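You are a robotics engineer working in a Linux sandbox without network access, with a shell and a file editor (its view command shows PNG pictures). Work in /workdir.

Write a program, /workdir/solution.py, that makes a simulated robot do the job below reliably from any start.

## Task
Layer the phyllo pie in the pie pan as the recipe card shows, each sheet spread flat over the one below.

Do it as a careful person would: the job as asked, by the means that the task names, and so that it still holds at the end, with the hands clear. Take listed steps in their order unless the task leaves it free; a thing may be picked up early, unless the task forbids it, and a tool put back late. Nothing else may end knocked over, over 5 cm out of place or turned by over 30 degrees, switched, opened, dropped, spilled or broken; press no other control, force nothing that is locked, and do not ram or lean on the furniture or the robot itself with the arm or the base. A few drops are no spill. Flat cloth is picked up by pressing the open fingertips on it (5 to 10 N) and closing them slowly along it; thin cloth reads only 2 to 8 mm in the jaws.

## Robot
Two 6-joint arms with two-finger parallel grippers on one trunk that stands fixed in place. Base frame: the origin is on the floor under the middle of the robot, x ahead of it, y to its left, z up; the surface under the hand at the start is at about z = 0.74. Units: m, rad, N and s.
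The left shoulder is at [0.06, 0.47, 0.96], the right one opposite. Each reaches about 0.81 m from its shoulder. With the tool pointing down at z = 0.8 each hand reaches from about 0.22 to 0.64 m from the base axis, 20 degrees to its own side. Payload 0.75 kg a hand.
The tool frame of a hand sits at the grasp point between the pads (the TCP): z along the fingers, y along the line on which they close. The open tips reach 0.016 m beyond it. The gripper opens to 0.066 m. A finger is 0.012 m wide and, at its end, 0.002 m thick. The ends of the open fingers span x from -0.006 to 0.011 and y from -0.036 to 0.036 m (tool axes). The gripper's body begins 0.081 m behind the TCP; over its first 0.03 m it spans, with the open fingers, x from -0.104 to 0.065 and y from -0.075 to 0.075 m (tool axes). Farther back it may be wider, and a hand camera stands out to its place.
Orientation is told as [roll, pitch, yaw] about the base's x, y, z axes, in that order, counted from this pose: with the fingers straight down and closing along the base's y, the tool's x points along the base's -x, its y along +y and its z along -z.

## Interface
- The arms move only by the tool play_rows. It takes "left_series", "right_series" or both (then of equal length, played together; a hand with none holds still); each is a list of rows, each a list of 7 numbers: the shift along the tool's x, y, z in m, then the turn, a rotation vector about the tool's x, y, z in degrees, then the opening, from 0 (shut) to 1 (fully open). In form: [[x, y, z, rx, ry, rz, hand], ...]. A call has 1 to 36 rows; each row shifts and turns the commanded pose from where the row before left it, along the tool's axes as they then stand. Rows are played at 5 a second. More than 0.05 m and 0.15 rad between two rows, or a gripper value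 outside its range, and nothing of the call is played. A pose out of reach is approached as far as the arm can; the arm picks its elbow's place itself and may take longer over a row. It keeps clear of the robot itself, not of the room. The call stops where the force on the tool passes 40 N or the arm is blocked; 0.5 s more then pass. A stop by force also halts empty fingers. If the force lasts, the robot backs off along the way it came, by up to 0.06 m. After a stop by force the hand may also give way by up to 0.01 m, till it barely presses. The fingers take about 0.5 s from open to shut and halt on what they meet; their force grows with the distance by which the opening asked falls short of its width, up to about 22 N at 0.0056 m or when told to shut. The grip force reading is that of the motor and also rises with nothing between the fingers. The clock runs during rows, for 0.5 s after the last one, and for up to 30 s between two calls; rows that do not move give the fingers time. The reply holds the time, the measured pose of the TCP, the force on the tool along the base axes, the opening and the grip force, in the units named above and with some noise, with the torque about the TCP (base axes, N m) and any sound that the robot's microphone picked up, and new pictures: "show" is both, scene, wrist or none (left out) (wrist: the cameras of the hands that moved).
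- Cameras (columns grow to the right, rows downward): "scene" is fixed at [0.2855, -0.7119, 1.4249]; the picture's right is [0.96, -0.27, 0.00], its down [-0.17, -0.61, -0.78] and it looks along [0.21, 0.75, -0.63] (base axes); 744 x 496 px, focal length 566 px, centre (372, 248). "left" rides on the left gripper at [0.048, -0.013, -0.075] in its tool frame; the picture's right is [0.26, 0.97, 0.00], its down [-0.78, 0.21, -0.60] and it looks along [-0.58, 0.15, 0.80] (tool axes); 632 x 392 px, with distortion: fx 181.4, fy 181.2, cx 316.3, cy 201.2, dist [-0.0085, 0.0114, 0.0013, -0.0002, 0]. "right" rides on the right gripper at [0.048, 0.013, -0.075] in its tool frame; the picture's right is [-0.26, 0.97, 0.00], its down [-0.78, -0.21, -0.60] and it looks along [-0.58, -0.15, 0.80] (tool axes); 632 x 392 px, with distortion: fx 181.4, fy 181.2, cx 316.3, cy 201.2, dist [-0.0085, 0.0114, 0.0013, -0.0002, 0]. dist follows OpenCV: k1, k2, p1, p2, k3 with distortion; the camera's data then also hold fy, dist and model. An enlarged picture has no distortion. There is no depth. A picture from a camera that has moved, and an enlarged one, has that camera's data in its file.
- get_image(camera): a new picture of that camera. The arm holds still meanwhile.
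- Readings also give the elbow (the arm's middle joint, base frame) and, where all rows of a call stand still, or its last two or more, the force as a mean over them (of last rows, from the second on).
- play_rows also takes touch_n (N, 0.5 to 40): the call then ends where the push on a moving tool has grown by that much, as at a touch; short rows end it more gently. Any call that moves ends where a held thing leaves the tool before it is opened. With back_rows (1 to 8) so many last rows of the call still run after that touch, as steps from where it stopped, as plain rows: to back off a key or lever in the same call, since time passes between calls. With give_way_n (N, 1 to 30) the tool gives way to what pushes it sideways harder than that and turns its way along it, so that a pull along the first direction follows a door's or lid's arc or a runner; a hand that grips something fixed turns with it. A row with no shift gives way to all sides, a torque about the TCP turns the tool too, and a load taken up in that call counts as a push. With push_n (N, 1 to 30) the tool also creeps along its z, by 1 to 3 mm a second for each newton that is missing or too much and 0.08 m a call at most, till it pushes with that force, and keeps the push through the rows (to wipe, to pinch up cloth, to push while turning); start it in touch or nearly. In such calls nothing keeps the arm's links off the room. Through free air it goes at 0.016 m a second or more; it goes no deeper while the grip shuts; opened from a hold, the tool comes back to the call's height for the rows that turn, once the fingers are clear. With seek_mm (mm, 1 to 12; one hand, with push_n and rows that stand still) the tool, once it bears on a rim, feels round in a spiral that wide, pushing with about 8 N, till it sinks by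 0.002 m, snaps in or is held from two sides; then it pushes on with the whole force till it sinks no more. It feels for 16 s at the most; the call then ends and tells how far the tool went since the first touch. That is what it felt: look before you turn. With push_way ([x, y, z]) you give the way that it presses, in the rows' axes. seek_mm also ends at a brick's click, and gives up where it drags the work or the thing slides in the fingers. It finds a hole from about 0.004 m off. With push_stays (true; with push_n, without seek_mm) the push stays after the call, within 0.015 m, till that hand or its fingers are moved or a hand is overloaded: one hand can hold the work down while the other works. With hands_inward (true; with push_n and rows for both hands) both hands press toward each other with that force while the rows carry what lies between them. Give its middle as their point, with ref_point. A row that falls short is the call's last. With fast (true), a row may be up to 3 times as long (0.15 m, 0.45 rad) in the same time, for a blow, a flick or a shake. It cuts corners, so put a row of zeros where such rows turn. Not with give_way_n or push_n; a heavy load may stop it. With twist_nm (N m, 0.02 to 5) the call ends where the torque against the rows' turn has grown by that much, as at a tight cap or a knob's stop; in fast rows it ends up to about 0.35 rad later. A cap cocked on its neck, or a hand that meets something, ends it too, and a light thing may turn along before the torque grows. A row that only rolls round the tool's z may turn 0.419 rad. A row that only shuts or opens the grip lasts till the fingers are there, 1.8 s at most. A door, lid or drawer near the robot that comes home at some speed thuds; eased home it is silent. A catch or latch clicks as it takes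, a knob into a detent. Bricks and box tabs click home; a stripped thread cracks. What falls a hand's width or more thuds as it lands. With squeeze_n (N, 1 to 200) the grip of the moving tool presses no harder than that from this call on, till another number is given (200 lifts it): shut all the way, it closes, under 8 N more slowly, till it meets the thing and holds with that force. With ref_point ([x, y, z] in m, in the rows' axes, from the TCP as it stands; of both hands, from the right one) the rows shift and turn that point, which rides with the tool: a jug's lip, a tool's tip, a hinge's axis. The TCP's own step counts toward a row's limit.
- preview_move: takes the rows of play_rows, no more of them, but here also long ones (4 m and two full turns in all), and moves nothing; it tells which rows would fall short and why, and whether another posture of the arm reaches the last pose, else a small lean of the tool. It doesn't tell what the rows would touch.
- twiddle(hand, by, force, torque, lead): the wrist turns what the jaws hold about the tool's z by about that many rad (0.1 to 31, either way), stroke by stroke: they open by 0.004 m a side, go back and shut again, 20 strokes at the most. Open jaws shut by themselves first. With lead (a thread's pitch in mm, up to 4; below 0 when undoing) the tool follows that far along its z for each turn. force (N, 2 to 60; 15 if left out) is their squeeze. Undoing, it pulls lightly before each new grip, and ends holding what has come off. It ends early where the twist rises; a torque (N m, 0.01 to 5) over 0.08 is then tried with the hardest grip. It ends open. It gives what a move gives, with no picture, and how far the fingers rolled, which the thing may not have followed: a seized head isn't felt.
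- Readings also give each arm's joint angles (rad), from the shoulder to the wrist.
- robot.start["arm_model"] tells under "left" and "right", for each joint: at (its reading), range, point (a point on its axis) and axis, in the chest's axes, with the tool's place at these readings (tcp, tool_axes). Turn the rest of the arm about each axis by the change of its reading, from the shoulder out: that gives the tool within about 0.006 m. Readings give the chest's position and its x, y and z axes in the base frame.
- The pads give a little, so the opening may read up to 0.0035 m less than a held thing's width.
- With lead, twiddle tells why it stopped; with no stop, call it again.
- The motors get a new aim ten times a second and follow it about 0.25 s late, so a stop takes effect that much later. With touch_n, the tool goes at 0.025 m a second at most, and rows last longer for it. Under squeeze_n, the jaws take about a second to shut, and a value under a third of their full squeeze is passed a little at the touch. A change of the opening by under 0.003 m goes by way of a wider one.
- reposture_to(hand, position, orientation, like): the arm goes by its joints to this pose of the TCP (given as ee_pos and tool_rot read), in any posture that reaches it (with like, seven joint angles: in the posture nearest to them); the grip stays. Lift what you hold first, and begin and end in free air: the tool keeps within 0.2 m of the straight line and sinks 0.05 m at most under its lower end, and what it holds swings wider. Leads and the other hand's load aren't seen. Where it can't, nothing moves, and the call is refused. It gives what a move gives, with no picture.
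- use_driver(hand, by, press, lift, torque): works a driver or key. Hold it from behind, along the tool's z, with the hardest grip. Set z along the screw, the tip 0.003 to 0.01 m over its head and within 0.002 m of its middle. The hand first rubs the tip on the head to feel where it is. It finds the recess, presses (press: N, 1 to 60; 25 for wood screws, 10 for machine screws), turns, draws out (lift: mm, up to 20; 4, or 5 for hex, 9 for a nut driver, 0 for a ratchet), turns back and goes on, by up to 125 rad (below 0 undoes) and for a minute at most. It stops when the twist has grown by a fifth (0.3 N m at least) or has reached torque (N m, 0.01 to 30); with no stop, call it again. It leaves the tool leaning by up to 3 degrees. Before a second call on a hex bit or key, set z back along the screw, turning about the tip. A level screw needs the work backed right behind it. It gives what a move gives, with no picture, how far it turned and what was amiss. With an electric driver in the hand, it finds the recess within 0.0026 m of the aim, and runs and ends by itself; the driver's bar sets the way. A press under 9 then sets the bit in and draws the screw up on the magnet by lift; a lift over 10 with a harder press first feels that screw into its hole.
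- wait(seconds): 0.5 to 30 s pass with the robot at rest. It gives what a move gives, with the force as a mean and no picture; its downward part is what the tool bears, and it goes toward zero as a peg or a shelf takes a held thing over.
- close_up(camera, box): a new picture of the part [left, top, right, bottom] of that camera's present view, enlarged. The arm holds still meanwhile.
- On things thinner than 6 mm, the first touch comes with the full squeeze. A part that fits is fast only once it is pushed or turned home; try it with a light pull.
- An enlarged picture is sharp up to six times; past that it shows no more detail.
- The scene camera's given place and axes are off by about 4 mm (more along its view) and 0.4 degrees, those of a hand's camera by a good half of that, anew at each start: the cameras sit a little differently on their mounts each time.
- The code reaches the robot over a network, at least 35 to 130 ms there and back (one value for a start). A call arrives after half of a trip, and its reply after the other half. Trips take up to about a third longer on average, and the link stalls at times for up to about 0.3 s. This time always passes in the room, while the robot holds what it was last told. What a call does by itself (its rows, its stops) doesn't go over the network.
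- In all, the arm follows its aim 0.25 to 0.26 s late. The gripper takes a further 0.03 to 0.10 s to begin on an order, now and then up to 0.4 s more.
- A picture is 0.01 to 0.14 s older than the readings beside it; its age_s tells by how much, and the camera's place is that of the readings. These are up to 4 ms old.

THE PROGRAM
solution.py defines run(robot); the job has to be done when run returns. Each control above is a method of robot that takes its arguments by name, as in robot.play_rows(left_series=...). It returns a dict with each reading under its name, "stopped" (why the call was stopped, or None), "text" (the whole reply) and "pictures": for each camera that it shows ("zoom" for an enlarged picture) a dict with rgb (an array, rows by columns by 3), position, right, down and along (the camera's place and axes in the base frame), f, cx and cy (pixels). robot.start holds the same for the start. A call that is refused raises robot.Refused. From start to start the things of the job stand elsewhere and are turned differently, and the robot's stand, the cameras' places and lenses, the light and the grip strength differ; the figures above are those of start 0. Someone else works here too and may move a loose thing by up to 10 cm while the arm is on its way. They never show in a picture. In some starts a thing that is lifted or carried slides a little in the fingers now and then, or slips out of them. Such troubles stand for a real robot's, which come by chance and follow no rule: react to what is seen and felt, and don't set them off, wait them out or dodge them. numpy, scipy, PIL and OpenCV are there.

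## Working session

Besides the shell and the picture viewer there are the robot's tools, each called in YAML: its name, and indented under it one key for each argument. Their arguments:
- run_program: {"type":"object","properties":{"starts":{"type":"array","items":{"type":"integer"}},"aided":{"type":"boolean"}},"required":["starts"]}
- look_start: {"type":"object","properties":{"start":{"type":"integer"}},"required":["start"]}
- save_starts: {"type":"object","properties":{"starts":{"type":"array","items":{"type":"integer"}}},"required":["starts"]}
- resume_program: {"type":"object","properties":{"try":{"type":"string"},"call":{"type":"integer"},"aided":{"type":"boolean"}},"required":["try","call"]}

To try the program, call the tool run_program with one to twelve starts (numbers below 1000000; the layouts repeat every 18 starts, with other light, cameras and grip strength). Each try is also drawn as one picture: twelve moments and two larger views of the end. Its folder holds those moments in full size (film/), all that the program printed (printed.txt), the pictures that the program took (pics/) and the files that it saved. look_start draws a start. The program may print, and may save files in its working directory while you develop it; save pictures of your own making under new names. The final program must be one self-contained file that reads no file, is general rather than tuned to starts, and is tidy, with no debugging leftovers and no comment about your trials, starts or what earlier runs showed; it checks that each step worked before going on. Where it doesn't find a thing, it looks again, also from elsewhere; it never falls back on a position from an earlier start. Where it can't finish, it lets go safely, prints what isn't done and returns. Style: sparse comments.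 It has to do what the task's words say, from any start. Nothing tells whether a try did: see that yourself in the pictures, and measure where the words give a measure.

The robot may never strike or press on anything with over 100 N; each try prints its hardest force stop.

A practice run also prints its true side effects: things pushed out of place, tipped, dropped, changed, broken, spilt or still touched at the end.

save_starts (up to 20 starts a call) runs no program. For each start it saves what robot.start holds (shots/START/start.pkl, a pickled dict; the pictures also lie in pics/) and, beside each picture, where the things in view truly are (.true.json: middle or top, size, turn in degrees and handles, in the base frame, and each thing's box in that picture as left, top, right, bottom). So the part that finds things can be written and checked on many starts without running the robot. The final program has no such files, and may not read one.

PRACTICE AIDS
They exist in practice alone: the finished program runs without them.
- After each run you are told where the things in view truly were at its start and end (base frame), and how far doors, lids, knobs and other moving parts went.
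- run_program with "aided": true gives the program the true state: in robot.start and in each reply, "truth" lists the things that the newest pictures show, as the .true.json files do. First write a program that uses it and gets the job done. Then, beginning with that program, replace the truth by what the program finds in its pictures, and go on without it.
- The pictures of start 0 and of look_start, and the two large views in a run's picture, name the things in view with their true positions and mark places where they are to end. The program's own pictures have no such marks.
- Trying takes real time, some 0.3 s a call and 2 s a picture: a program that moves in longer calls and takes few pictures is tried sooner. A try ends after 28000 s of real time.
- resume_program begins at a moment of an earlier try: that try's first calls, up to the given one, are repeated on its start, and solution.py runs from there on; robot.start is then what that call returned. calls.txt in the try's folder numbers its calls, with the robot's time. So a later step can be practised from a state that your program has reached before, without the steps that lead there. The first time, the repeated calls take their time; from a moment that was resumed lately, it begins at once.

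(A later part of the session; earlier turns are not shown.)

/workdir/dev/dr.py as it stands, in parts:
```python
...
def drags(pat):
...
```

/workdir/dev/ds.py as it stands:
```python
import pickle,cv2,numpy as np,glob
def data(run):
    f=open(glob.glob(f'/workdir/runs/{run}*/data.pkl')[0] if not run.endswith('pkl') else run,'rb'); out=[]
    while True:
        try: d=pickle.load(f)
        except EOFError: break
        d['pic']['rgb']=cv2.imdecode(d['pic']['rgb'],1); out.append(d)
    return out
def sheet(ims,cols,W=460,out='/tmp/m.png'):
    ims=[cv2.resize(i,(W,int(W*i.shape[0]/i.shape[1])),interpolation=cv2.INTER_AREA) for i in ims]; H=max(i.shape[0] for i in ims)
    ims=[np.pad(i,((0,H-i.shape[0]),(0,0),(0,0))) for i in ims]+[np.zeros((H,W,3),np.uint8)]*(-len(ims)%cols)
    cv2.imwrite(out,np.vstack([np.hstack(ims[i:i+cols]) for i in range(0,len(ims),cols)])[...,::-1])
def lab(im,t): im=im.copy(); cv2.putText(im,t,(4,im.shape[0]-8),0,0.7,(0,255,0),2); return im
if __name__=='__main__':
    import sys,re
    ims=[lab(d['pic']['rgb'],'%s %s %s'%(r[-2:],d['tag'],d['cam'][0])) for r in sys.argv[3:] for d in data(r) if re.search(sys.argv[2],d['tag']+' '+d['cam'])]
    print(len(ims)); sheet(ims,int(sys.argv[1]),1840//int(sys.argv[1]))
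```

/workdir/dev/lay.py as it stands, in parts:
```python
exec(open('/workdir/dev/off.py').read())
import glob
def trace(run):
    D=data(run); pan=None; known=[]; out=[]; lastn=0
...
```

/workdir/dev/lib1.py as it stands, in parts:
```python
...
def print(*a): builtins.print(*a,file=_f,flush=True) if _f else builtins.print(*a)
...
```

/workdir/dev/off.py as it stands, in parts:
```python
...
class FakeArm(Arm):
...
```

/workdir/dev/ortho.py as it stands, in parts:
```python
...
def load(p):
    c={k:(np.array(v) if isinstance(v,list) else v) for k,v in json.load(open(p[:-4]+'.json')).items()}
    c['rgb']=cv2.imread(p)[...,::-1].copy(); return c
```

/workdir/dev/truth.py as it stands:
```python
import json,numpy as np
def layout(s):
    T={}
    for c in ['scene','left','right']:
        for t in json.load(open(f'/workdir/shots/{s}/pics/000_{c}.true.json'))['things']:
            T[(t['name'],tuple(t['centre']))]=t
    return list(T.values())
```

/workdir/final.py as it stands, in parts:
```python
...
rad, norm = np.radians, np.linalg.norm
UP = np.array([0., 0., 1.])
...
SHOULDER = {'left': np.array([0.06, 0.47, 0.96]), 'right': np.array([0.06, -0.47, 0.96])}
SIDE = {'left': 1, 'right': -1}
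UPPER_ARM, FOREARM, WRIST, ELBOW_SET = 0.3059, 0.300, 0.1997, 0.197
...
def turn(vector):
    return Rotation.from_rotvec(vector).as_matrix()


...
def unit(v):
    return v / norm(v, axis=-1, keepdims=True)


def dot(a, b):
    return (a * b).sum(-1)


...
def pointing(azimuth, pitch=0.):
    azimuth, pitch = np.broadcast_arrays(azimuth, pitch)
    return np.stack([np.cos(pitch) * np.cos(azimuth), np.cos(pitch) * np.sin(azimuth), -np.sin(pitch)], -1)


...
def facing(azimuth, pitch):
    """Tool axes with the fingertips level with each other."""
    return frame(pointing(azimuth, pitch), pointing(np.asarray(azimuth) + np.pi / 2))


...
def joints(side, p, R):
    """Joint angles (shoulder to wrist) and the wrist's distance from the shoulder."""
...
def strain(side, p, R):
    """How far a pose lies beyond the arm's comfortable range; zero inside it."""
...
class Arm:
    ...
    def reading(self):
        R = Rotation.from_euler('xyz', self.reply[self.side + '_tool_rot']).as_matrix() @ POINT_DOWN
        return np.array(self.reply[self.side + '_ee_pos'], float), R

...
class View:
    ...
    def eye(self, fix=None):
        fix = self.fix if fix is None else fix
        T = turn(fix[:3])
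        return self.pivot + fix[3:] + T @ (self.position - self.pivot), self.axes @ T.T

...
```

```bash
cd /workdir && ls runs | tr '\n' ' '; echo; cat dev/s2.py dev/dr.py dev/aid.py dev/dbg.py dev/res.py
```

```text
002_start9 003_start0 004_start0 005_start0 006_start0 006_start13 007_start0 007_start8 007_start9 008_start0 008_start3 008_start9 009_start11 009_start2 009_start3 009_start8 010_start11 010_start2 010_start5 010_start8 011_start0 011_start17 011_start2 011_start5 012_start8 013_start8 014_start10 014_start13 014_start14 014_start9 015_start0 015_start2 015_start8 015_start9 016_start0 016_start2 016_start9 017_start0 017_start2 017_start8 017_start9 018_start0 018_start2 018_start8 018_start9 019_start10 019_start13 019_start14 019_start5 020_start18 020_start23 020_start28 020_start31 022_start36 022_start41 022_start46 022_start49 023_start36 024_start37 024_start38 024_start39 024_start41 024_start42 024_start43 024_start44 024_start45 024_start47 024_start48 024_start49 024_start58 025_start36 025_start37 025_start38 025_start39 025_start40 025_start41 025_start42 025_start43 025_start44 025_start45 025_start47 025_start48 026_start48 027_start48 028_start48 029_start48 030_start39 030_start41 030_start42 030_start43 030_start44 030_start46 030_start48 030_start49 030_start50 030_start51 030_start52 030_start53 031_start42 032_start42 033_start42 034_start42 
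exec(open('/workdir/dev/off.py').read())
import multiprocessing as mp,glob
exec(open('/workdir/src/d_main.py').read())
def near(T,x):
    c=[t for t in things(T,{'mat':'filling board','board':'dough board'}.get(x.kind,x.kind)) if 'centre' in t]
    return min(c,key=lambda t:norm(np.array(t['centre'][:2])-x.pose[:2])) if c else None
def terr(x,T):
    t=near(T,x)
    if t is None: return '?'
    b=tsheet(t) if x.kind=='sheet' else tpose(t,off=np.pi/2); a=x.pose
    return '%d,%d,%.0f'%(round((a[0]-b[0])*1e3),round((a[1]-b[1])*1e3),np.degrees(wrap(a[2]-b[2],np.pi/2)))
def one(run):
    D=data(run); n=int(run.split('start')[1]); arms={}; c=Cook.__new__(Cook); room=None; out=[]; i=0; cur=None; sup=[]; moved=[]; errs=[]
    while i<len(D):
        d=D[i]
        if 'survey' in d['tag']:
            T=world(D,i,n)
            for a in arms.values(): a.shift,a.twist=np.zeros(3),np.eye(3)
            c.views=[view(D[i],arms),view(D[i+1],arms)]; i+=2; r=find_room(c.views,room); first=True
            if r is None: out.append('%s NO ROOM'%d['tag']); continue
            c.board,c.mat,c.pan=room=r; sup.append(c.pan.support); errs.append(norm(c.mat.pose[:2]-things(T,'filling board')[0]['centre'][:2])*1e3); e=norm(c.pan.pose[:2]-tpan(T)[:2])
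            if e>0.022: out.append('%s pan %s sup %.2f'%(d['tag'],terr(c.pan,T),c.pan.support))
            F={k:c.loose_fillings(k) for k in FILLINGS}
            for k in FILLINGS:
                tr=[t for t in things(D[i-2]['truth'],k) if 'centre' in t and not within(tpan(T),PAN,np.array(t['centre']))]
                miss=[t for t in tr if not any(norm(f.pose[:2]-t['centre'][:2])<0.04 for f in F[k])]; ghost=[f for f in F[k] if not any(norm(f.pose[:2]-t['centre'][:2])<0.04 for t in things(T,k) if 'centre' in t)]
                if miss and 'm' in MODE: out.append('%s miss %s %s'%(d['tag'],k,[t['centre'][:2] for t in miss]))
                if ghost: out.append('%s GHOST %s %s'%(d['tag'],k,[(f.pose[:2]*1e3,round(float(f.support),2)) for f in ghost]))
            continue
        i+=1
        if 'close' not in d['tag'] or room is None: continue
        v=view(d,arms); p,R=v.arm.reading(); T=d['truth']+[t for t in T if t['name'] not in {x['name'] for x in d['truth']}]
        if v.arm.width<0.01:
            ok=c.close_look(v,[c.pan],(20,10,5,4),0.25); c.views.append(v); moved.append('p%.2f%s'%(v.supports[0],'' if ok else '!')); v.arm.shift,v.arm.twist=np.zeros(3),np.eye(3)
        elif abs(R[2,1])<0.4 and p[1]>c.pan.pose[1]+0.08:
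            items=sum(F.values(),[])
            if not items: continue
            item=min(items,key=lambda f:norm(f.pose[:2]-p[:2]))
            if norm(item.pose[:2]-p[:2])>0.05: continue
            ok=c.spot(v,item,[f for f in items if f is not item],(15,8,4) if first else (10,5,4)); first=False
            t=near(T,item); rel=(item.pose[:2]-t['centre'][:2])*1e3
            moved.append('%s%.2f%s'%(item.kind[0],v.supports[0],'' if ok else '!')+('(%s t%d)'%(terr(item,T),t['tilt']) if v.supports[0]<0.7 or norm(rel)>12 else ''))
    return '== %s pan sup %.2f..%.2f materr %s\n  '%(run,min(sup),max(sup),np.round(errs).astype(int))+' '.join(moved)+''.join('\n    '+x for x in out)
MODE=sys.argv[1]
if __name__=='__main__':
    runs=[r.split('/')[-1] for a in sys.argv[2:] for r in sorted(glob.glob('/workdir/runs/'+a+'*'))]
    with mp.Pool(2) as p:
        for x in p.imap(one,runs): print(x,flush=True)
exec(open('/workdir/dev/off.py').read())
import pickle,glob
def drags(pat):
    out=[]
    for f in sorted(glob.glob('/workdir/runs/%s*/drag.pkl'%pat)):
        fh=open(f,'rb'); n=int(f.split('start')[1].split('/')[0]); i=0
        while True:
            try: d=pickle.load(fh)
            except EOFError: break
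            d['n'],d['i'],d['plan']=n,i,Plan(*d['plan']); i+=1; out.append(d)
    return out
def draw(d,k=620):
    im=np.full((int(0.62*k),int(0.85*k),3),255,np.uint8)
    px=lambda P:np.int32(np.stack([(0.33-np.asarray(P)[...,1])*k,(0.78-np.asarray(P)[...,0])*k],-1))
    rect=lambda pose,s:place(pose,np.array(s)/2*[(1,1),(1,-1),(-1,-1),(-1,1)])
    pan=tpan(d['T']) if things(d['T'],'pan') else d['pan']
    cv2.polylines(im,[px(rect(pan,PAN)),px(rect(d['board'],BOARD))],True,(150,150,150),2)
    cv2.polylines(im,[px(np.array(d['plan'].tips))],False,(255,0,0),1)
    R=[r for r in d['rec'] if r.get('K') is not None]
    for j,r in enumerate(R):
        c=(0,0,0) if j==len(R)-1 else [(0,160,0),(0,0,255),(200,0,200)][j%3]
        cv2.polylines(im,[px(r['K'])],True,c,1+(j==len(R)-1),cv2.LINE_AA); cv2.circle(im,tuple(px(r['tip']).tolist()),3,c,-1); cv2.circle(im,tuple(px(r['K'][2]).tolist()),3,c,1)
    return lab(im,'%d/%d %s%+d'%(d['n'],d['i'],d['plan'].side[0],d['plan'].flip))
if __name__=='__main__':
    D=drags(sys.argv[1]); print(len(D))
    if len(sys.argv)>2: D=[d for d in D if '%d/%d'%(d['n'],d['i']) in sys.argv[2:]]
    mont([draw(d) for d in D],4,460)
def things(T,name): return [t for t in T if name in t['name']]
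def tpose(t,period=np.pi,off=0.): return np.array([*t['centre'][:2],wrap(rad(t['yaw'])+off,period)])
def tpan(T): return tpose(things(T,'pan')[0],off=np.pi/2*(things(T,'pan')[0]['size'][0]<0.26))
def tboard(T): t=things(T,'dough board')[0]; return tpose(t,off=np.pi/2*(t['size'][0]>0.25))
def tsheet(t):
    k=np.array(t['own_corners']); d=k[3]-k[0]+k[2]-k[1]; y=np.arctan2(d[1],d[0])
    return np.r_[(k[0]-place((0,0,y),CORNER))[:2],y]
def pinfo(p,y=0.):
    a=lambda R:'%d,%d'%(round(np.degrees(np.arctan2(R[1,2],R[0,2])-y)),round(-np.degrees(np.arcsin(R[2,2]))))
    return '%s%+d c%3.0f s%s g%s e%s'%(p.side[0],p.flip,min(999,p.cost),a(p.axes[0]),a(p.axes[1]),a(p.axes[-1]))
def angles(P,stages):
    out=[]; held=None
    for R,(tip,e,slope) in zip(P.axes[1:],stages):
        n=-P.flip*R[:,1]; l=np.cross(UP,e); d=unit(np.cross(l,n)); tw=np.degrees(np.arctan2(R[:,2]@np.cross(n,d),R[:,2]@d)); held=tw if held is None else held
        out.append((np.degrees(np.arctan2(e[1],e[0])),np.degrees(np.arctan2(n@e,n[2])),np.degrees(np.arcsin(n@l)),tw-held))
    return held,np.round(out).astype(int).T
def wings(t):
    A,B,C,D=np.array(t['own_corners']); e=unit((C-A)*[1,1,0]); l=np.cross(UP,e)
    return '%d/%d'%(-(B-C)@l*1e3,(B[2]-0.744)*1e3),'%d/%d'%((D-C)@l*1e3,(D[2]-0.744)*1e3)


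import builtins, pickle
np.set_printoptions(precision=4, suppress=True, linewidth=170)
_log=open('log.txt','w')
_calls=open('rows.txt','w')
def log(*a): builtins.print(*a,file=_log,flush=True)
class Tap:
    def __init__(s,r):
        s.r=r; s.recent=[]; s.start=r.start; s.Refused=r.Refused; s.tag='start'; s.n=0; s.T=[]; s.f=open('data.pkl','wb'); s.keep(r.start); s.last=r.start
    def keep(s,rep):
        if rep.get('pictures'):
            s.T=rep.get('truth',[]); s.recent=s.recent[-3:]+[s.T]
            for k,c in rep['pictures'].items():
                pickle.dump(dict(tag=s.tag,cam=k,n=s.n,pic={**c,'rgb':cv2.imencode('.png',c['rgb'])[1]},truth=s.T,read={a:b for a,b in s.last.items() if a not in('pictures','truth','text')} if s.n else {a:b for a,b in rep.items() if a not in('pictures','truth','text')}),s.f); s.f.flush()
    def __getattr__(s,k):
        def f(**kw):
            s.n+=1; rep=getattr(s.r,k)(**kw)
            if 'left_ee_pos' in rep: s.last=rep
            s.keep(rep)
            ex=[l for l in rep.get('text','').split('\n') if l and not l.startswith(('left_','right_','chest','clock','left joints','right joints','pictures','truth','stops so far'))]
            if k in('play_rows','reposture_to') and (rep.get('stopped') or ex and 'as was asked' not in ex[0]): log('   MSG',s.n,s.tag,(str(rep.get('stopped') or '')+' '+' | '.join(ex))[:170])
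            if k=='play_rows':
                h='left' if 'left_series' in kw else 'right'
                builtins.print(s.n,s.tag,h[0],len(kw[h+'_series']),'t%.1f'%rep['clock'],'p',(np.array(rep[h+'_ee_pos'])*1e3).round().astype(int),'F',np.round(rep[h+'_ft_force']).astype(int),'w %.1f gf %.1f'%(rep[h+'_width']*1e3,rep[h+'_grasp_force']),'ask %.2f'%kw[h+'_series'][-1][6],' | '.join(ex)[:200] if ex and 'as was asked' not in ex[0] or len(ex)>1 else '',file=_calls,flush=True)
            return rep
        return f
def showk(t,pan):
    K=local(pan,np.array(t['own_corners']))-0.744*UP; d=K[3]-K[0]+K[2]-K[1]
    e=min(norm(K[i]-K[j])*1e3-n for i,j,n in ((0,1,178),(2,3,178),(0,3,242),(1,2,242),(0,2,300),(1,3,300)))
    return 'open %.2f short %d mid %d,%d yaw %d z %s'%(t['lies_open'],e,*(K.mean(0)[:2]*1e3).round(),round(np.degrees(np.arctan2(d[1],d[0]))),(K[:,2]*1e3).round().astype(int))

def _run(robot):
    import time
    arm=Arm(robot,'left'); arm.opening=0.
    rng=np.random.default_rng(SEED)
    def state():
        T=robot.get_image(camera='right').get('truth',[]); pan=tpan(T)
        f=min(things(T,'feta'),key=lambda t:norm(np.array(t['centre'][:2])-pan[:2]))
        S=sorted([t for t in things(T,'sheet') if within(pan,PAN,np.array(t['centre']))],key=lambda t:-t['top_z'])
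        return pan,np.array(f['centre']),np.array([np.mean(t['own_corners'],0) for t in S]),f['tilt']
    def shift(d,step=0.006): p,R=arm.true_goal(); arm.move([(p+d,R)],step=step)
    mm=lambda v:(np.array(v)*1e3).round().astype(int).tolist()
    pan,f,S,_=state()
    for x,y,z0,h in CASES:
        target=place(pan,np.array([x,y])+rng.uniform(-0.006,0.006,2),z0+h)
        shift(target+0.012*UP-f); pan,f,S,_=state()
        shift(target-f,0.004); pan,f1,S1,_=state()
        arm.grip(0.88); robot.wait(seconds=1.); pan,f2,S2,tilt=state()
        log('at',mm(local(pan,f1)[:2]),'h',mm(h),'drop',mm(f1[2]-f2[2]),'z',mm(f2[2]),'tilt',tilt,'feta moved',mm((f2-f1)[:2]),'sheets',mm((S2-S1)[:,:2]) if len(S1)==len(S2) else '?')
        shift(f2-f1); arm.grip(0,8,squeeze_n=3); shift(0.025*UP); pan,f,S3,_=state()
        if len(S3)==len(S2) and abs(S3-S2)[:,:2].max()>0.003: log('     then',mm((S3-S2)[:,:2]))
        if not 0.034<arm.width<0.045: log('lost',arm.width); break
SEED=1
CASES=[(-0.05,0,0.760,h) for h in (0.001,0.003,0.001,0.003,-0.001,0.001,0.003,-0.003,0.006,0.006,0.009,0.009)]+[(-0.045,0.05,0.752,h) for h in (0.001,0.003,0.006,0.009,0.001,0.003,0.006,0.009)]
```

```bash
cd /workdir && ls -la /tmp/t22.pkl; cat dev/off.py; python - <<'E'
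import pickle,numpy as np
np.set_printoptions(precision=3,suppress=True,linewidth=170)
s=pickle.load(open('shots/0/start.pkl','rb'))
print(s['arm_model']['left'])
R=pickle.load(open('/tmp/t22.pkl','rb'))
print(len(R), sorted(set(r[0] for r in R)))
E
```

```text
-rw-r--r-- 1 agent agent 312453 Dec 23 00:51 /tmp/t22.pkl
import sys,time,re
sys.path.insert(0,'/workdir/dev')
for _f in('src/a_core.py','src/b_see.py','src/c_plan.py','dev/aid.py'): exec(open('/workdir/'+_f).read())
from ds import data,sheet as mont,lab
from truth import layout
np.set_printoptions(precision=1,suppress=True,linewidth=200)
class FakeArm(Arm):
    def __init__(s,side,read): s.side=side; s.reply=read; s.shift,s.twist,s.white=np.zeros(3),np.eye(3),None
def view(d,arms): a=arms.setdefault(d['cam'],FakeArm(d['cam'],d['read'])); a.reply=d['read']; return View(d['pic'],a)
def overlay(v,shapes,k=1):
    im=cv2.resize(np.uint8(v.rgb),None,fx=k,fy=k,interpolation=cv2.INTER_CUBIC)
    for s in shapes:
        uv=v.project(place(s.pose,s.rim(v.eye()[0])[0]))
        for x in uv[(abs(uv)<2000).all(1)]: cv2.circle(im,tuple(np.int32((x*k-.5)*8)),5,{'sheet':(255,0,255),'board':(0,255,255),'pan':(255,0,0)}.get(s.kind,(0,255,0)),-1,cv2.LINE_AA,3)
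    return im
def world(D,i,n):
    T={}
    for j,d in sorted(enumerate(D),key=lambda x:-abs(x[0]-i)):
        for name in {t['name'] for t in d['truth']}:
            new=[t for t in d['truth'] if t['name']==name]
            if len(new)>=len(T.get(name,[])): T[name]=new
    for t in layout(n%18):
        if t['name'] not in T: T[t['name']]=[t]
    return sum(T.values(),[])
def perr(a,b,per=np.pi): return '%d,%d,%.1f'%(round((a[0]-b[0])*1e3),round((a[1]-b[1])*1e3),np.degrees(wrap(a[2]-b[2],per)))
def tshapes(T):
    T=[t for t in T if 'centre' in t]
    board=Shape('board',tboard(T)); mat=Shape('mat',tpose(things(T,'filling board')[0])); pan=Shape('pan',tpan(T))
    F=[Shape(k,tpose(t,off=np.pi/2),mat) for k in('butter','feta') for t in things(T,k) if not within(pan.pose,PAN,np.array(t['centre']))]
    return [board,mat,pan]+F
def truefix(v,S,reaches=(12,6,3,3)):
    for s in S: s.doubt=s.doubt*1e-4
    v.doubt=v.doubt*np.repeat([1,2],3); v.supports=None; fit([v],S,reaches)
{'at': [0.63286, 0.2426, 0.0, 1.55387, -0.0007, 1.36083, 0.62937], 'range': [[-3.05433, 3.05433], [-1.81514, 1.22173], [0.0, 0.0], [0.03491, 3.10669], [-3.05433, 3.05433], [-1.8326, 2.19911], [-3.05433, 3.05433]], 'point': [[0.06, 0.47, -0.0481], [0.06, 0.47, 0.0], [0.06, 0.47, 0.0], [0.1647, 0.3932, 0.2769], [0.3219, 0.2779, 0.2322], [0.4005, 0.2203, 0.2098], [0.3992, 0.2213, 0.1051]], 'axis': [[0.0, 0.0, -1.0], [0.5914, 0.8064, 0.0], [0.0, 0.0, 0.0], [0.5914, 0.8064, 0.0], [-0.7859, 0.5764, 0.2237], [0.5915, 0.8063, 0.0006], [0.0122, -0.0098, 0.9999]], 'slides': [False, False, False, False, False, False, False], 'tcp': [0.3981, 0.2222, 0.0101], 'tool_axes': [[-0.9999, 0.0027, 0.0115], [0.0028, 0.9999, 0.0097], [-0.0114, 0.0098, -0.9999]]}
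788 [36, 37, 38, 39, 40, 41, 42, 43, 44, 45, 46, 47, 48, 49, 50, 51, 52, 53]
```

```bash
cd /workdir && cat > dev/t23.py <<'E'
exec(open('/workdir/dev/off.py').read())
import pickle
R=pickle.load(open('/tmp/t22.pkl','rb'))
def jac(side,p,Rt):
    q=joints(side,p,Rt)[0]; sh=SHOULDER[side]; az=-SIDE[side]*q[0]; lat=pointing(az+np.pi/2)
    el=sh+UPPER_ARM*pointing(az,q[1]+ELBOW_SET-np.pi/2); wr=p-WRIST*Rt[:,2]; fo=unit(wr-el); s=-SIDE[side]
    ax5=turn(s*q[3]*fo)@lat
    A=np.array([UP,lat,lat,fo,ax5,Rt[:,2]]); C=np.array([sh,sh,el,wr,wr,wr])
    J=np.c_[A,np.cross(A,p-C)].T
    w=p-0.1*Rt[:,2]; tau=dot(A,np.cross(w-C,-UP))
    return J,tau,q
G={}
for n,tag,cam,k,q,tw,sh,p,Rt,w,ja in R:
    if q[:2].min()>0.6: G.setdefault((n,cam),[]).append((tag,np.r_[Rt@tw,Rt@sh],*jac(cam,p,Rt),Rt,p))
W=np.repeat([1/rad(0.4),1/0.002],3)
def design(model,J,tau,q,Rt):
    B=[]; P=[]
    if 'j' in model: B.append(J); P+=[rad(2)]*6
    if 'g' in model: B.append(J*tau); P+=[rad(6)]*6
    if 's' in model: B+=[J*np.sin(q),J*np.cos(q)]; P+=[rad(1.5)]*12
    if 'l' in model: B+=[J*q]; P+=[rad(1.5)]*6
    if 'c' in model: B.append(np.kron(np.eye(2),Rt)); P+=[rad(.3)]*3+[0.003]*3
    if 'C' in model: B.append(np.kron(np.eye(2),Rt)); P+=[rad(2)]*3+[0.004]*3
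    if 'b' in model: B.append(np.eye(6)); P+=[rad(.3)]*3+[0.003]*3
    return np.hstack(B)*P,np.array(P)
if __name__=='__main__':
  for model in ('C','jc','jgc','jgsc','jglc','jgscb'):
    res=[]; loo=[]
    for key,V in G.items():
        A=[design(model,*v[2:6])[0]*W[:,None] for v in V]; y=[v[1]*W for v in V]; m=A[0].shape[1]
        sol=lambda I:np.linalg.lstsq(np.vstack([A[i] for i in I]+[np.eye(m)]),np.concatenate([y[i] for i in I]+[np.zeros(m)]),rcond=None)[0]
        x=sol(range(len(V))); res+=[(y[i]-A[i]@x)/W for i in range(len(V))]
        if model=='jc' and key[1]=='left': print(key,len(V),np.degrees(x[:6]*rad(2)),x[9:12]*3)
        for i,v in enumerate(V):
            if 'close' in v[0]: loo.append((y[i]-A[i]@sol([j for j,u in enumerate(V) if norm(u[6]-v[6])>0.08]))/W)
    f=lambda r:np.percentile(abs(np.array(r)),[68,95],0)*np.repeat([57.3,1e3],3)
    print(model,'res',*f(res),'loo',*f(loo))
  print('raw',*f([v[1] for V in G.values() for v in V if 'close' in v[0]]))
E
python dev/t23.py
```

```text
Traceback (most recent call last):
  File "/workdir/dev/t23.py", line 14, in <module>
    if q[:2].min()>0.6: G.setdefault((n,cam),[]).append((tag,np.r_[Rt@tw,Rt@sh],*jac(cam,p,Rt),Rt,p))
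       ~^^^^
IndexError: invalid index to scalar variable.
```

```bash
cd /workdir && python - <<'E'
import pickle,numpy as np
R=pickle.load(open('/tmp/t22.pkl','rb'))
print(R[0]); print(np.percentile([r[4] for r in R],[1,5,10,25,50,75,100]))
E
```

```text
(39, '01survey', 'left', 5, np.float64(2.6977114477114474), array([ 0.02088923,  0.03169508, -0.00034627]), array([-0.00314597, -0.004932  , -0.00492576]), array([0.2466, 0.2366, 1.2447]), array([[-0.93965838,  0.17294608,  0.29518092],
       [ 0.16904835,  0.9848406 , -0.03887995],
       [-0.29743029,  0.01336597, -0.95464998]]), 0.0, [1.056, -0.157, 0.0, 1.127, -0.26, 1.974, 0.752])
[0.92538969 1.48868378 1.61405517 2.08145923 2.63406188 2.73972023
 2.87457641]
```

```bash
cd /workdir && sed -i 's/if q\[:2\].min()>0.6:/if q>1.9:/' dev/t23.py && python dev/t23.py
```

```text
C res [0.4 0.6 0.9 3.  2.5 2. ] [ 1.9  1.9  2.9 10.1  7.9  7.6] loo [1.3 1.3 2.  5.8 4.6 4. ] [ 3.   3.2  4.9 18.8  8.6 17.6]
(39, 'left') 14 [ 1.2  1.2 -2.  -2.5  1.2  0.3] [ 1.9 -2.4 -4.8]
(41, 'left') 13 [ 2.  -0.7 -0.2 -3.7  1.2 -2.2] [ 3.8 -5.6 -1.9]
(42, 'left') 26 [ 0.   0.4  0.   0.6  0.1 -1.2] [-2.5 -0.2 -1.7]
(43, 'left') 18 [-0.7  1.2 -1.3  3.5  2.1 -1.6] [ 0.6 -4.3 -3.8]
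(44, 'left') 16 [ 0.6  1.  -1.3  0.2  2.1  1.7] [ 3.4 -6.2 -7.4]
(46, 'left') 23 [-0.7  1.4 -0.8  2.9 -0.1  0.2] [ 4.3 -4.  -7. ]
(48, 'left') 25 [-0.5  0.2 -0.2  1.5  0.3 -1.6] [-0.3 -1.7 -2. ]
(49, 'left') 26 [-0.1  0.7 -1.   0.8  2.1  0.2] [-2.8  0.2  1.8]
(50, 'left') 21 [-1.1  1.3 -1.2  4.3  0.7 -0.3] [ 5.5 -8.1 -2.1]
(51, 'left') 19 [-0.5  0.8 -0.3  0.9 -1.1 -0.5] [ 2.3 -3.8 -4.6]
(52, 'left') 44 [-2.   2.  -1.1  5.5 -2.  -2.6] [ 12.4  -5.5 -11.7]
(53, 'left') 16 [-0.8  0.9 -1.2  2.8  1.6  0.2] [ 5.8 -6.3 -1.3]
(36, 'left') 14 [ 0.1  0.7 -0.6  1.1  0.6  2.9] [ 2.5 -2.4 -1.3]
(37, 'left') 22 [ 0.9  0.2 -0.3 -2.3  0.5 -1. ] [-2.3  1.9 -0. ]
(38, 'left') 16 [ 0.7  0.2  0.1 -3.  -0.9  0.7] [ 5.7 -0.5 -5.6]
(40, 'left') 18 [-0.2  1.1 -0.6  1.3 -1.1  0.3] [13.7 -5.4 -7.7]
(45, 'left') 19 [-0.3  1.2 -0.8  0.4 -0.4  1.6] [ 3.5 -4.5 -8.1]
(47, 'left') 16 [-0.7  0.9 -0.   1.5 -0.7 -2.6] [  1.7  -2.2 -12.8]
jc res [0.2 0.3 0.2 2.6 1.9 1.6] [1.1 1.1 0.7 8.4 5.3 5.1] loo [0.9 0.8 0.5 4.  4.4 4. ] [ 3.   2.3  1.4 11.3 10.3 10.4]
jgc res [0.2 0.3 0.2 2.6 1.7 1.5] [1.  1.2 0.6 8.4 5.1 4.2] loo [1.  0.9 0.5 4.2 4.8 3.7] [ 3.3  2.   1.4 11.7 10.6 12.9]
jgsc res [0.2 0.3 0.2 2.5 1.6 1.3] [0.9 1.  0.6 7.7 4.5 3.4] loo [1.3 0.9 0.7 4.  5.7 5.2] [ 4.4  2.3  2.  18.8 13.5 14.2]
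jglc res [0.2 0.3 0.2 2.5 1.7 1.3] [0.9 1.1 0.6 7.8 4.6 3.6] loo [1.3 0.9 0.7 4.1 5.7 5.3] [ 3.7  2.3  2.  18.3 14.1 17.7]
jgscb res [0.2 0.3 0.2 2.4 1.5 1.3] [0.8 1.  0.5 7.4 4.2 3.4] loo [1.5 0.9 0.9 4.7 5.8 5.6] [ 3.8  2.2  1.9 15.7 12.7 13.4]
raw [2.  1.3 2.5 4.  4.7 4.1] [ 4.3  3.3  4.  18.1  8.9 12. ]
```

```bash
cd /workdir && cat > dev/t24.py <<'E'
exec(open('/workdir/dev/t23.py').read().split("if __name__")[0])
exec(open('/workdir/dev/dr.py').read().split("if __name__")[0].split('\n',1)[1])
V22={}
for n,tag,cam,k,q,tw,sh,p,Rt,w,ja in R: V22.setdefault(n,[]).append((k,tag,cam,q,np.r_[Rt@tw,Rt@sh],p,Rt,w))
out=[]
for run in sorted(glob.glob('/workdir/runs/030*'))+sorted(glob.glob('/workdir/runs/025*')):
    run=run.split('/')[-1]; n=int(run.split('start')[1])
    if run.startswith('025') and n not in(36,37,38,40,45,47): continue
    D=data(run); DR=drags(run); tags=sorted({d['tag'] for d in D if 'drag' in d['tag']})
    for tag,dr in zip(tags,DR):
        P=[d for d in D if d['tag']==tag]; side=dr['plan'].side; rec=dr['rec']
        if len(P)!=len(rec) or len(P)<6 or rec[0]['K'] is None or rec[4]['K'] is None: continue
        rd=lambda d:FakeArm(side,d['read']).reading()
        looks=[v for v in V22[n] if v[2]==side and v[0]<P[0]['n'] and v[3]>1.5]
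        pan=[v for v in looks if v[7]<0.01 and 'close' in v[1]][-1:]; last=looks[-1]
        if not pan or 'close' not in last[1] or last[7]<0.01: continue
        pan=pan[0]
        def fixed(pr,f): return pr[0]+f[3:],turn(f[:3])@pr[1]
        p0,R0=fixed(rd(P[0]),last[4]); off=R0.T@(rec[0]['K'][0]-p0)
        pe,Re=rd(P[4]); A=rec[4]['K'][0]
        def err(f): p,Rr=fixed((pe,Re),f); return (A-p-Rr@off)*1e3
        def model(mod,views,wts):
            X=[design(mod,*jac(side,v[5],v[6]),v[6])[0]*W[:,None]*w for v,w in zip(views,wts)]; m=X[0].shape[1]
            x=np.linalg.lstsq(np.vstack(X+[np.eye(m)]),np.concatenate([v[4]*W*w for v,w in zip(views,wts)]+[np.zeros(m)]),rcond=None)[0]
            return lambda p,Rt:design(mod,*jac(side,p,Rt),Rt)[0]@x
        rel=Re@pan[6].T; f0=np.r_[rel@pan[4][:3],pan[4][3:]]; f1=np.r_[rel@pan[4][:3],rel@pan[4][3:]]
        m=model('jc',looks,np.ones(len(looks))); f2=m(pe,Re); f3=f2+pan[4]-m(pan[5],pan[6])
        m=model('jc',[pan],[1]); f4=m(pe,Re)+pan[4]-m(pan[5],pan[6])
        E=[err(f) for f in(np.r_[f0[:3],0,0,0],f0,f1,f2,f3,f4)]; out.append(E)
        print(n,tag,side[0],*[e.round().astype(int) for e in E],np.degrees(joints(side,pe,Re)[0]-joints(side,pan[5],pan[6])[0]).round().astype(int)[3:])
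out=np.array(out); print('none base tool joint joint+res single'); print(out.mean(0),out.std(0),np.median(norm(out[...,:2]-np.median(out,0)[:,:2],axis=-1),0))
E
python dev/t24.py
```

```text
41 06drag r [ 3 -4  3] [ 1 -3  8] [ 1 -5  8] [-2 -3  4] [ 0 -4  7] [-3 -2  5] [-23 -34  27]
41 22drag r [ 2 -1  2] [ 1 -2  7] [ 1 -3  6] [-4  0  2] [ 0 -3  5] [-2 -1  4] [-17 -25  24]
41 38drag r [ 7 -5  2] [-6 -1 18] [-9 -6 16] [-3 -2  5] [-9 -2 16] [-2  5 22] [-21 -23  28]
42 06drag r [-5  6 10] [-3 -3 12] [-3 -3 11] [0 1 6] [-1 -3 11] [-1 -4 12] [-11 -23   7]
42 22drag l [ 0  5 -4] [-3  1  1] [-3  1  1] [ 0  1 -1] [-2  1  0] [-5  1 -1] [ 72  12 -76]
42 42drag l [ 2  4 -2] [-3  0  3] [-3 -1  3] [1 0 0] [-3 -1  3] [-5 -1  2] [ 49   9 -50]
44 06drag r [-5  4  2] [-6  3 12] [-6  4 12] [-3  4  5] [-6  3 12] [-5  4 13] [-4  3  5]
44 22drag r [-6  3  8] [-10   2  20] [-11   2  20] [-5  4  9] [-10   2  20] [-9  4 21] [-5 -6  9]
44 38drag r [-1  1  0] [-6  4  9] [-6  4  9] [0 3 2] [-6  4  9] [-6  4  9] [ 1 -4  3]
46 26drag l [-9 -8  3] [-13   8   5] [-12   8   4] [-2  4  4] [-10  11   9] [-13   6   7] [-37   1  43]
46 46drag l [-12  -3  -2] [-8 -1  4] [-8  0  3] [-2  1 -2] [-4  1  3] [-6  0  3] [ 32   1 -36]
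48 06drag l [ 0 -3  7] [-1 -1  7] [-1 -1  7] [ 1 -1  4] [0 0 8] [-1  0  8] [-10 -23  11]
48 22drag l [-3 -2  5] [-2  0  5] [-2  0  5] [2 1 2] [-1  2  3] [-1  1  4] [ 35  16 -42]
48 38drag l [-4 -3  4] [-2 -1  3] [-2 -1  3] [ 0 -1  1] [-2  0  1] [-1  0  2] [ 26   9 -37]
49 06drag l [10 -3 12] [-9  7 18] [-8  9 17] [-3 12  5] [-11  17  15] [-15   3  20] [-80  -2  79]
49 26drag l [ 6 -6  2] [1 3 0] [1 3 1] [-1  0 -1] [-3  4 -1] [-1  3  2] [ 47  13 -51]
49 42drag l [ 7 -7  6] [ 4 -2  8] [ 4 -2  8] [ 3 -2  4] [1 0 7] [ 2 -1  8] [ 24   2 -35]
50 22drag l [-18 -13   0] [-10  -3  -1] [-11  -2  -1] [-5 -1 -1] [-6  1 -3] [-6  2 -3] [ 34   5 -36]
50 42drag l [-12 -15   1] [-3 -2  4] [-5 -1  3] [-1  0  0] [-1  2  1] [1 2 2] [ 34   4 -36]
51 06drag l [-2 -1  0] [-5  2  7] [-5  2  7] [-3 -1  4] [-2  1  8] [-2  0  9] [ 21  -2 -27]
51 22drag r [  6 -16  -2] [  5 -10   4] [  3 -11   5] [ -3 -11  -3] [ 2 -9  2] [  3 -10   2] [-24 -23  27]
51 38drag r [  6 -10  -3] [ 5 -2 -4] [ 4 -2 -3] [-4 -6 -4] [ 3 -3 -5] [ 2 -3 -6] [-12 -13  17]
52 06drag l [-36 -11  -4] [-19 -10   7] [-20  -6   7] [-6  1  2] [-6 -2  7] [-11  -8   6] [ 55  13 -50]
52 31drag l [-39 -11  -4] [-28  -6   4] [-28  -4   3] [-6 -2  3] [-11  -1   8] [-16  -3   6] [ 44  19 -49]
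52 66drag l [-43 -13  -9] [-31  -5  -4] [-31  -4  -5] [-11  -2  -3] [-13  -1   0] [-16  -1   0] [ 52  24 -58]
53 06drag r [-4  7 -3] [-33  -1  12] [-35   0   9] [-18   6   9] [-34   0  13] [-32   3  14] [-6 -5 11]
53 22drag r [ 1  7 -4] [-1  1  5] [-2  1  5] [-6  5  4] [-1  2  6] [-1  3  6] [2 0 7]
53 38drag r [ 1  6 -6] [-1  0  2] [-2  1  2] [-4  3  2] [-1  2  3] [0 2 3] [-3  2 10]
36 06drag r [-8 -2  9] [-14  -7  22] [-16  -5  22] [-5 -4 13] [-14  -6  22] [-15  -5  24] [-3  6  6]
36 21drag r [-7  4 -3] [-15   1  10] [-16   1   9] [-4  4  3] [-15   3  10] [-15   3  11] [-6 -3 11]
36 36drag r [-1  2  1] [7 1 2] [7 1 2] [2 2 5] [8 2 2] [8 1 2] [-6 -3 12]
37 06drag l [ 0 11  8] [-5  8 12] [-6  9 12] [-8  4  6] [-11   7  10] [-10   6  11] [  86   20 -100]
37 21drag l [10  6  2] [3 5 3] [3 6 3] [1 2 1] [0 4 4] [1 4 5] [ 41   0 -50]
37 36drag l [12  6  0] [ 2  6 -1] [ 2  6 -1] [0 2 0] [0 5 1] [1 5 2] [ 18   3 -31]
38 06drag r [ 3  2 12] [-7  3 22] [-7  3 22] [ 0  8 18] [-5  6 24] [-5  5 24] [-9 -6 18]
38 21drag r [ 2 -1  4] [-12   6  11] [-13   4  10] [ 0  7 11] [-10   9  12] [-10   9  13] [-12 -16  19]
38 36drag r [5 0 4] [-7  5 19] [-9  3 17] [ 2  9 12] [-6  8 19] [-4  8 20] [-11 -17  19]
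40 06drag l [-17   4   7] [-12   9   4] [-12   9   4] [-4  5  5] [-6  8  5] [-5 10  6] [ 48   3 -52]
40 21drag l [-17   1  -6] [-11   7  -9] [-11   7  -9] [-5  1 -8] [-7  7 -8] [-6  8 -7] [ 31   6 -37]
40 36drag l [-13  -4   1] [-7  0  0] [-7  0  0] [-1 -3 -1] [-3 -1  1] [-3  0  2] [ 32   5 -39]
45 21drag l [-9  0  1] [-9  5  3] [-9  5  3] [-6 -1  1] [-7  5  4] [-7  6  4] [ 30   9 -34]
45 36drag l [-6  2 -2] [-6  5 -3] [-6  5 -3] [-3  0 -4] [-4  4 -2] [-4  5 -2] [ 29   8 -34]
47 06drag r [  5 -13   5] [-16  -8  17] [-16  -9  18] [-7 -2  8] [-17  -6  17] [-15  -6  18] [-3 -8  8]
47 21drag r [  5 -11   5] [-15  -3  17] [-16  -7  18] [-5  3 10] [-17  -1  17] [-14   0  16] [ -3 -19  10]
47 36drag r [ 2 -3 -8] [  4   2 -12] [  3   3 -12] [-1 -2 -5] [  3   3 -12] [  3   2 -12] [ -5 -12  13]
none base tool joint joint+res single
[[-4.  -2.   1.5]
 [-6.9  0.5  6.5]
 [-7.3  0.5  6.2]
 [-2.9  1.   3. ]
 [-5.5  1.7  6.5]
 [-5.7  1.5  7. ]] [[12.   6.6  5. ]
 [ 8.9  4.6  7.7]
 [ 9.   4.7  7.6]
 [ 3.8  4.   5. ]
 [ 7.   4.6  7.6]
 [ 7.1  4.2  8.2]] [8.  7.6 8.  3.8 5.6 6.1]
```

```bash
cd /workdir && cat > dev/t25.py <<'E'
exec(open('/workdir/dev/t23.py').read().split("if __name__")[0])
X={'left':[],'right':[]}; S={'left':[],'right':[]}
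for (n,side),V in G.items():
    U=[]
    for v in V:
        if all(norm(v[6]-u[6])>0.02 for u in U): U.append(v)
    if len(U)<5: continue
    A=[design('jc',*v[2:6])[0]*W[:,None]*0.6 for v in U]; y=[v[1]*W*0.6 for v in U]; m=A[0].shape[1]
    x=np.linalg.lstsq(np.vstack(A+[np.eye(m)]),np.concatenate(y+[np.zeros(m)]),rcond=None)[0]
    st=pickle.load(open('/workdir/shots/%d/start.pkl'%n,'rb')); p,Rt=FakeArm(side,st).reading()
    f=design('jc',*jac(side,p,Rt),Rt)[0]@x; X[side].append(x); S[side].append(f)
    print(n,side[0],len(U),np.degrees(x[:6]*rad(2)),x[9:]*3,'start',(p*1e3).round(),np.degrees(f[:3]),f[3:]*1e3)
for side in X:
    x=np.array(X[side]); print(side,'mean',np.degrees(x.mean(0)[:6]*rad(2)),x.mean(0)[9:]*3,'std',np.degrees(x.std(0)[:6]*rad(2)),x.std(0)[9:]*3); print(np.corrcoef(x[:,:6].T))
    best=[]
    for px,py,pz,pit in product((.25,.3,.35,.4,.45,.5,.55),(-.1,0,.1,.2,.3,.4),(.78,.85,.95,1.05),(60,90)):
        p=np.array([px,SIDE[side]*py,pz]); Rt=facing(0.,rad(pit))
        if strain(side,p,Rt)>0: continue
        f=x@design('jc',*jac(side,p,Rt),Rt)[0].T; best.append((np.sqrt((f[:,3:].var(0)).sum())*1e3,px,py,pz,pit))
    print(sorted(best)[:5],max(best))
E
python dev/t25.py
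```

```text
Traceback (most recent call last):
  File "/workdir/dev/t25.py", line 10, in <module>
    st=pickle.load(open('/workdir/shots/%d/start.pkl'%n,'rb')); p,Rt=FakeArm(side,st).reading()
                   ~~~~^^^^^^^^^^^^^^^^^^^^^^^^^^^^^^^^^^^^^^
FileNotFoundError: [Errno 2] No such file or directory: '/workdir/shots/42/start.pkl'
```

```bash
cd /workdir && python - <<'E'
s=open('dev/t25.py').read()
s=s.replace("st=pickle.load(open('/workdir/shots/%d/start.pkl'%n,'rb'))","st=pickle.load(open(sorted(glob.glob('/workdir/runs/0[23][05]_start%d/data.pkl'%n))[-1],'rb'))['read']").replace("X={'left'","import glob\nX={'left'")
open('dev/t25.py','w').write(s)
E
python dev/t25.py
```

```text
42 l 14 [ 0.   0.3  0.   0.7  0.2 -1.4] [-1.8 -0.3 -1.3] start [ 325.  138. 1051.] [ 0.9 -0.3  1.5] [ 3.8  1.6 -1.2]
43 l 7 [-0.7  1.2 -1.3  3.4  2.1 -1.4] [-0.8 -3.5 -4.4] start [ 363.  206. 1000.] [ 4.2 -0.7  0.3] [4.8 2.3 2.5]
44 l 5 [ 0.4  0.3 -0.5  0.1  1.4  1.8] [ 1.4 -3.3 -5.3] start [ 270.  102. 1073.] [ 1.1  0.3 -1.4] [0.4 1.1 5.4]
44 r 5 [ 0.3 -0.3  0.7  0.2 -0.1  3.1] [-0.3 -1.8  0.6] start [ 375. -183.  977.] [ 0.2  0.4 -2.8] [-4.1 -1.2 -1.7]
46 l 11 [-0.9  0.9 -0.5  2.8 -0.2  0. ] [ 0.7 -1.4 -4.6] start [ 427.  346. 1007.] [ 2.1 -0.8 -1.4] [4.  0.5 1.4]
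48 l 12 [-0.5 -0.2  0.   1.3  0.4 -1.4] [-1.2 -0.3 -1.7] start [ 352.  225. 1076.] [ 1.2 -0.6  1. ] [0.8 1.9 2.8]
49 l 12 [ 0.   0.8 -1.   0.8  1.9  0.4] [-2.8  0.3  1.3] start [ 377.  406. 1062.] [ 0.9  1.4 -0.4] [ 1.8  3.2 -0.4]
50 l 9 [-1.2  1.  -0.8  4.3  0.8 -0.4] [ 1.3 -6.3 -2.6] start [371. 189. 975.] [ 4.2 -2.1 -1.7] [ 3.8 -2.7 -0.5]
51 l 8 [-0.3  0.1  0.2  0.7 -1.1 -0.3] [-1.7 -1.5 -1.1] start [ 356.  219. 1002.] [ 0.1 -1.  -0.2] [ 3.9 -3.3 -1. ]
52 l 12 [-2.3  0.6 -0.1  5.  -2.3 -2.7] [ 4.9 -1.8 -6.6] start [ 375.  182. 1006.] [ 2.3 -5.1 -0. ] [ 1.5 -7.7  2.6]
53 l 5 [-0.8  0.9 -1.4  2.6  2.   0.3] [ 1.8 -1.8 -1.5] start [340.  96. 978.] [ 2.7 -1.3 -1.5] [-0.2  0.3  1.9]
36 l 5 [-0.1  0.5 -0.5  1.   0.6  2.7] [ 0.4 -0.5 -0.6] start [424. 230. 981.] [ 1.1 -0.1 -3. ] [ 1.5  1.6 -0.7]
36 r 5 [ 0.2  0.6 -0.5  0.9 -0.8 -2.1] [ 1.2 -2.2  1.1] start [ 330. -124. 1043.] [1.2 0.1 2.4] [-1.6  4.9 -2.9]
37 l 12 [ 0.9  0.2 -0.3 -2.4  0.6 -1. ] [-2.1  1.8 -0.3] start [ 391.  412. 1022.] [-2.   1.   2.3] [ 1.  -0.8  0.3]
38 l 7 [ 0.9 -0.5  0.7 -2.8 -1.   0.8] [ 2.9  0.1 -2.3] start [ 326.  136. 1027.] [-2.5  1.8  0.2] [-4.9 -2.   1.9]
40 l 8 [-0.6 -0.1  0.3  1.  -1.   0.3] [ 5.3 -2.3 -2.5] start [ 311.  168. 1066.] [ 0.1 -1.6 -0.8] [-4.2 -4.5  1.6]
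45 l 8 [-0.3  0.3 -0.1  0.6 -0.3  1.7] [ 0.  -1.9 -3.2] start [378. 176. 998.] [ 0.4  0.  -2.1] [ 0.9 -3.1  1.4]
47 l 7 [-0.4 -0.3  0.2  1.3 -0.1 -2.2] [ 1.4 -0.9 -4.6] start [388. 151. 980.] [ 0.8 -1.2  1.6] [-1.2  0.1  5.8]
left mean [-0.4  0.4 -0.3  1.3  0.3 -0.2] [ 0.6 -1.5 -2.6] std [0.8 0.5 0.6 2.  1.2 1.4] [2.3 1.8 2. ]
[[ 1.  -0.4  0.2 -0.9  0.3  0.4]
 [-0.4  1.  -0.9  0.7  0.5  0. ]
 [ 0.2 -0.9  1.  -0.5 -0.8 -0.1]
 [-0.9  0.7 -0.5  1.   0.  -0.4]
 [ 0.3  0.5 -0.8  0.   1.   0.2]
 [ 0.4  0.  -0.1 -0.4  0.2  1. ]]
[(np.float64(3.42433127660243), 0.3, 0.4, 0.85, 90), (np.float64(3.4341632872929257), 0.35, 0.4, 0.85, 90), (np.float64(3.523891693199376), 0.25, 0.4, 0.78, 90), (np.float64(3.529257116407541), 0.4, 0.4, 0.85, 90), (np.float64(3.545876337073361), 0.25, 0.4, 0.85, 90)] (np.float64(11.233717715052414), 0.35, 0.4, 0.78, 60)
right mean [ 0.3  0.1  0.1  0.6 -0.5  0.5] [ 0.4 -2.   0.9] std [0.1 0.5 0.6 0.3 0.3 2.6] [0.8 0.2 0.2]
[[ 1. -1.  1. -1.  1.  1.]
 [-1.  1. -1.  1. -1. -1.]
 [ 1. -1.  1. -1.  1.  1.]
 [-1.  1. -1.  1. -1. -1.]
 [ 1. -1.  1. -1.  1.  1.]
 [ 1. -1.  1. -1.  1.  1.]]
[(np.float64(2.547770670160837), 0.35, 0.4, 0.78, 60), (np.float64(2.7110793391893697), 0.55, 0.2, 0.95, 90), (np.float64(2.775674353378466), 0.5, 0.2, 1.05, 90), (np.float64(2.8088168801632514), 0.5, 0.1, 0.85, 90), (np.float64(2.811401071733611), 0.5, 0.1, 0.78, 90)] (np.float64(4.1016200908719895), 0.25, 0.3, 0.78, 90)
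```

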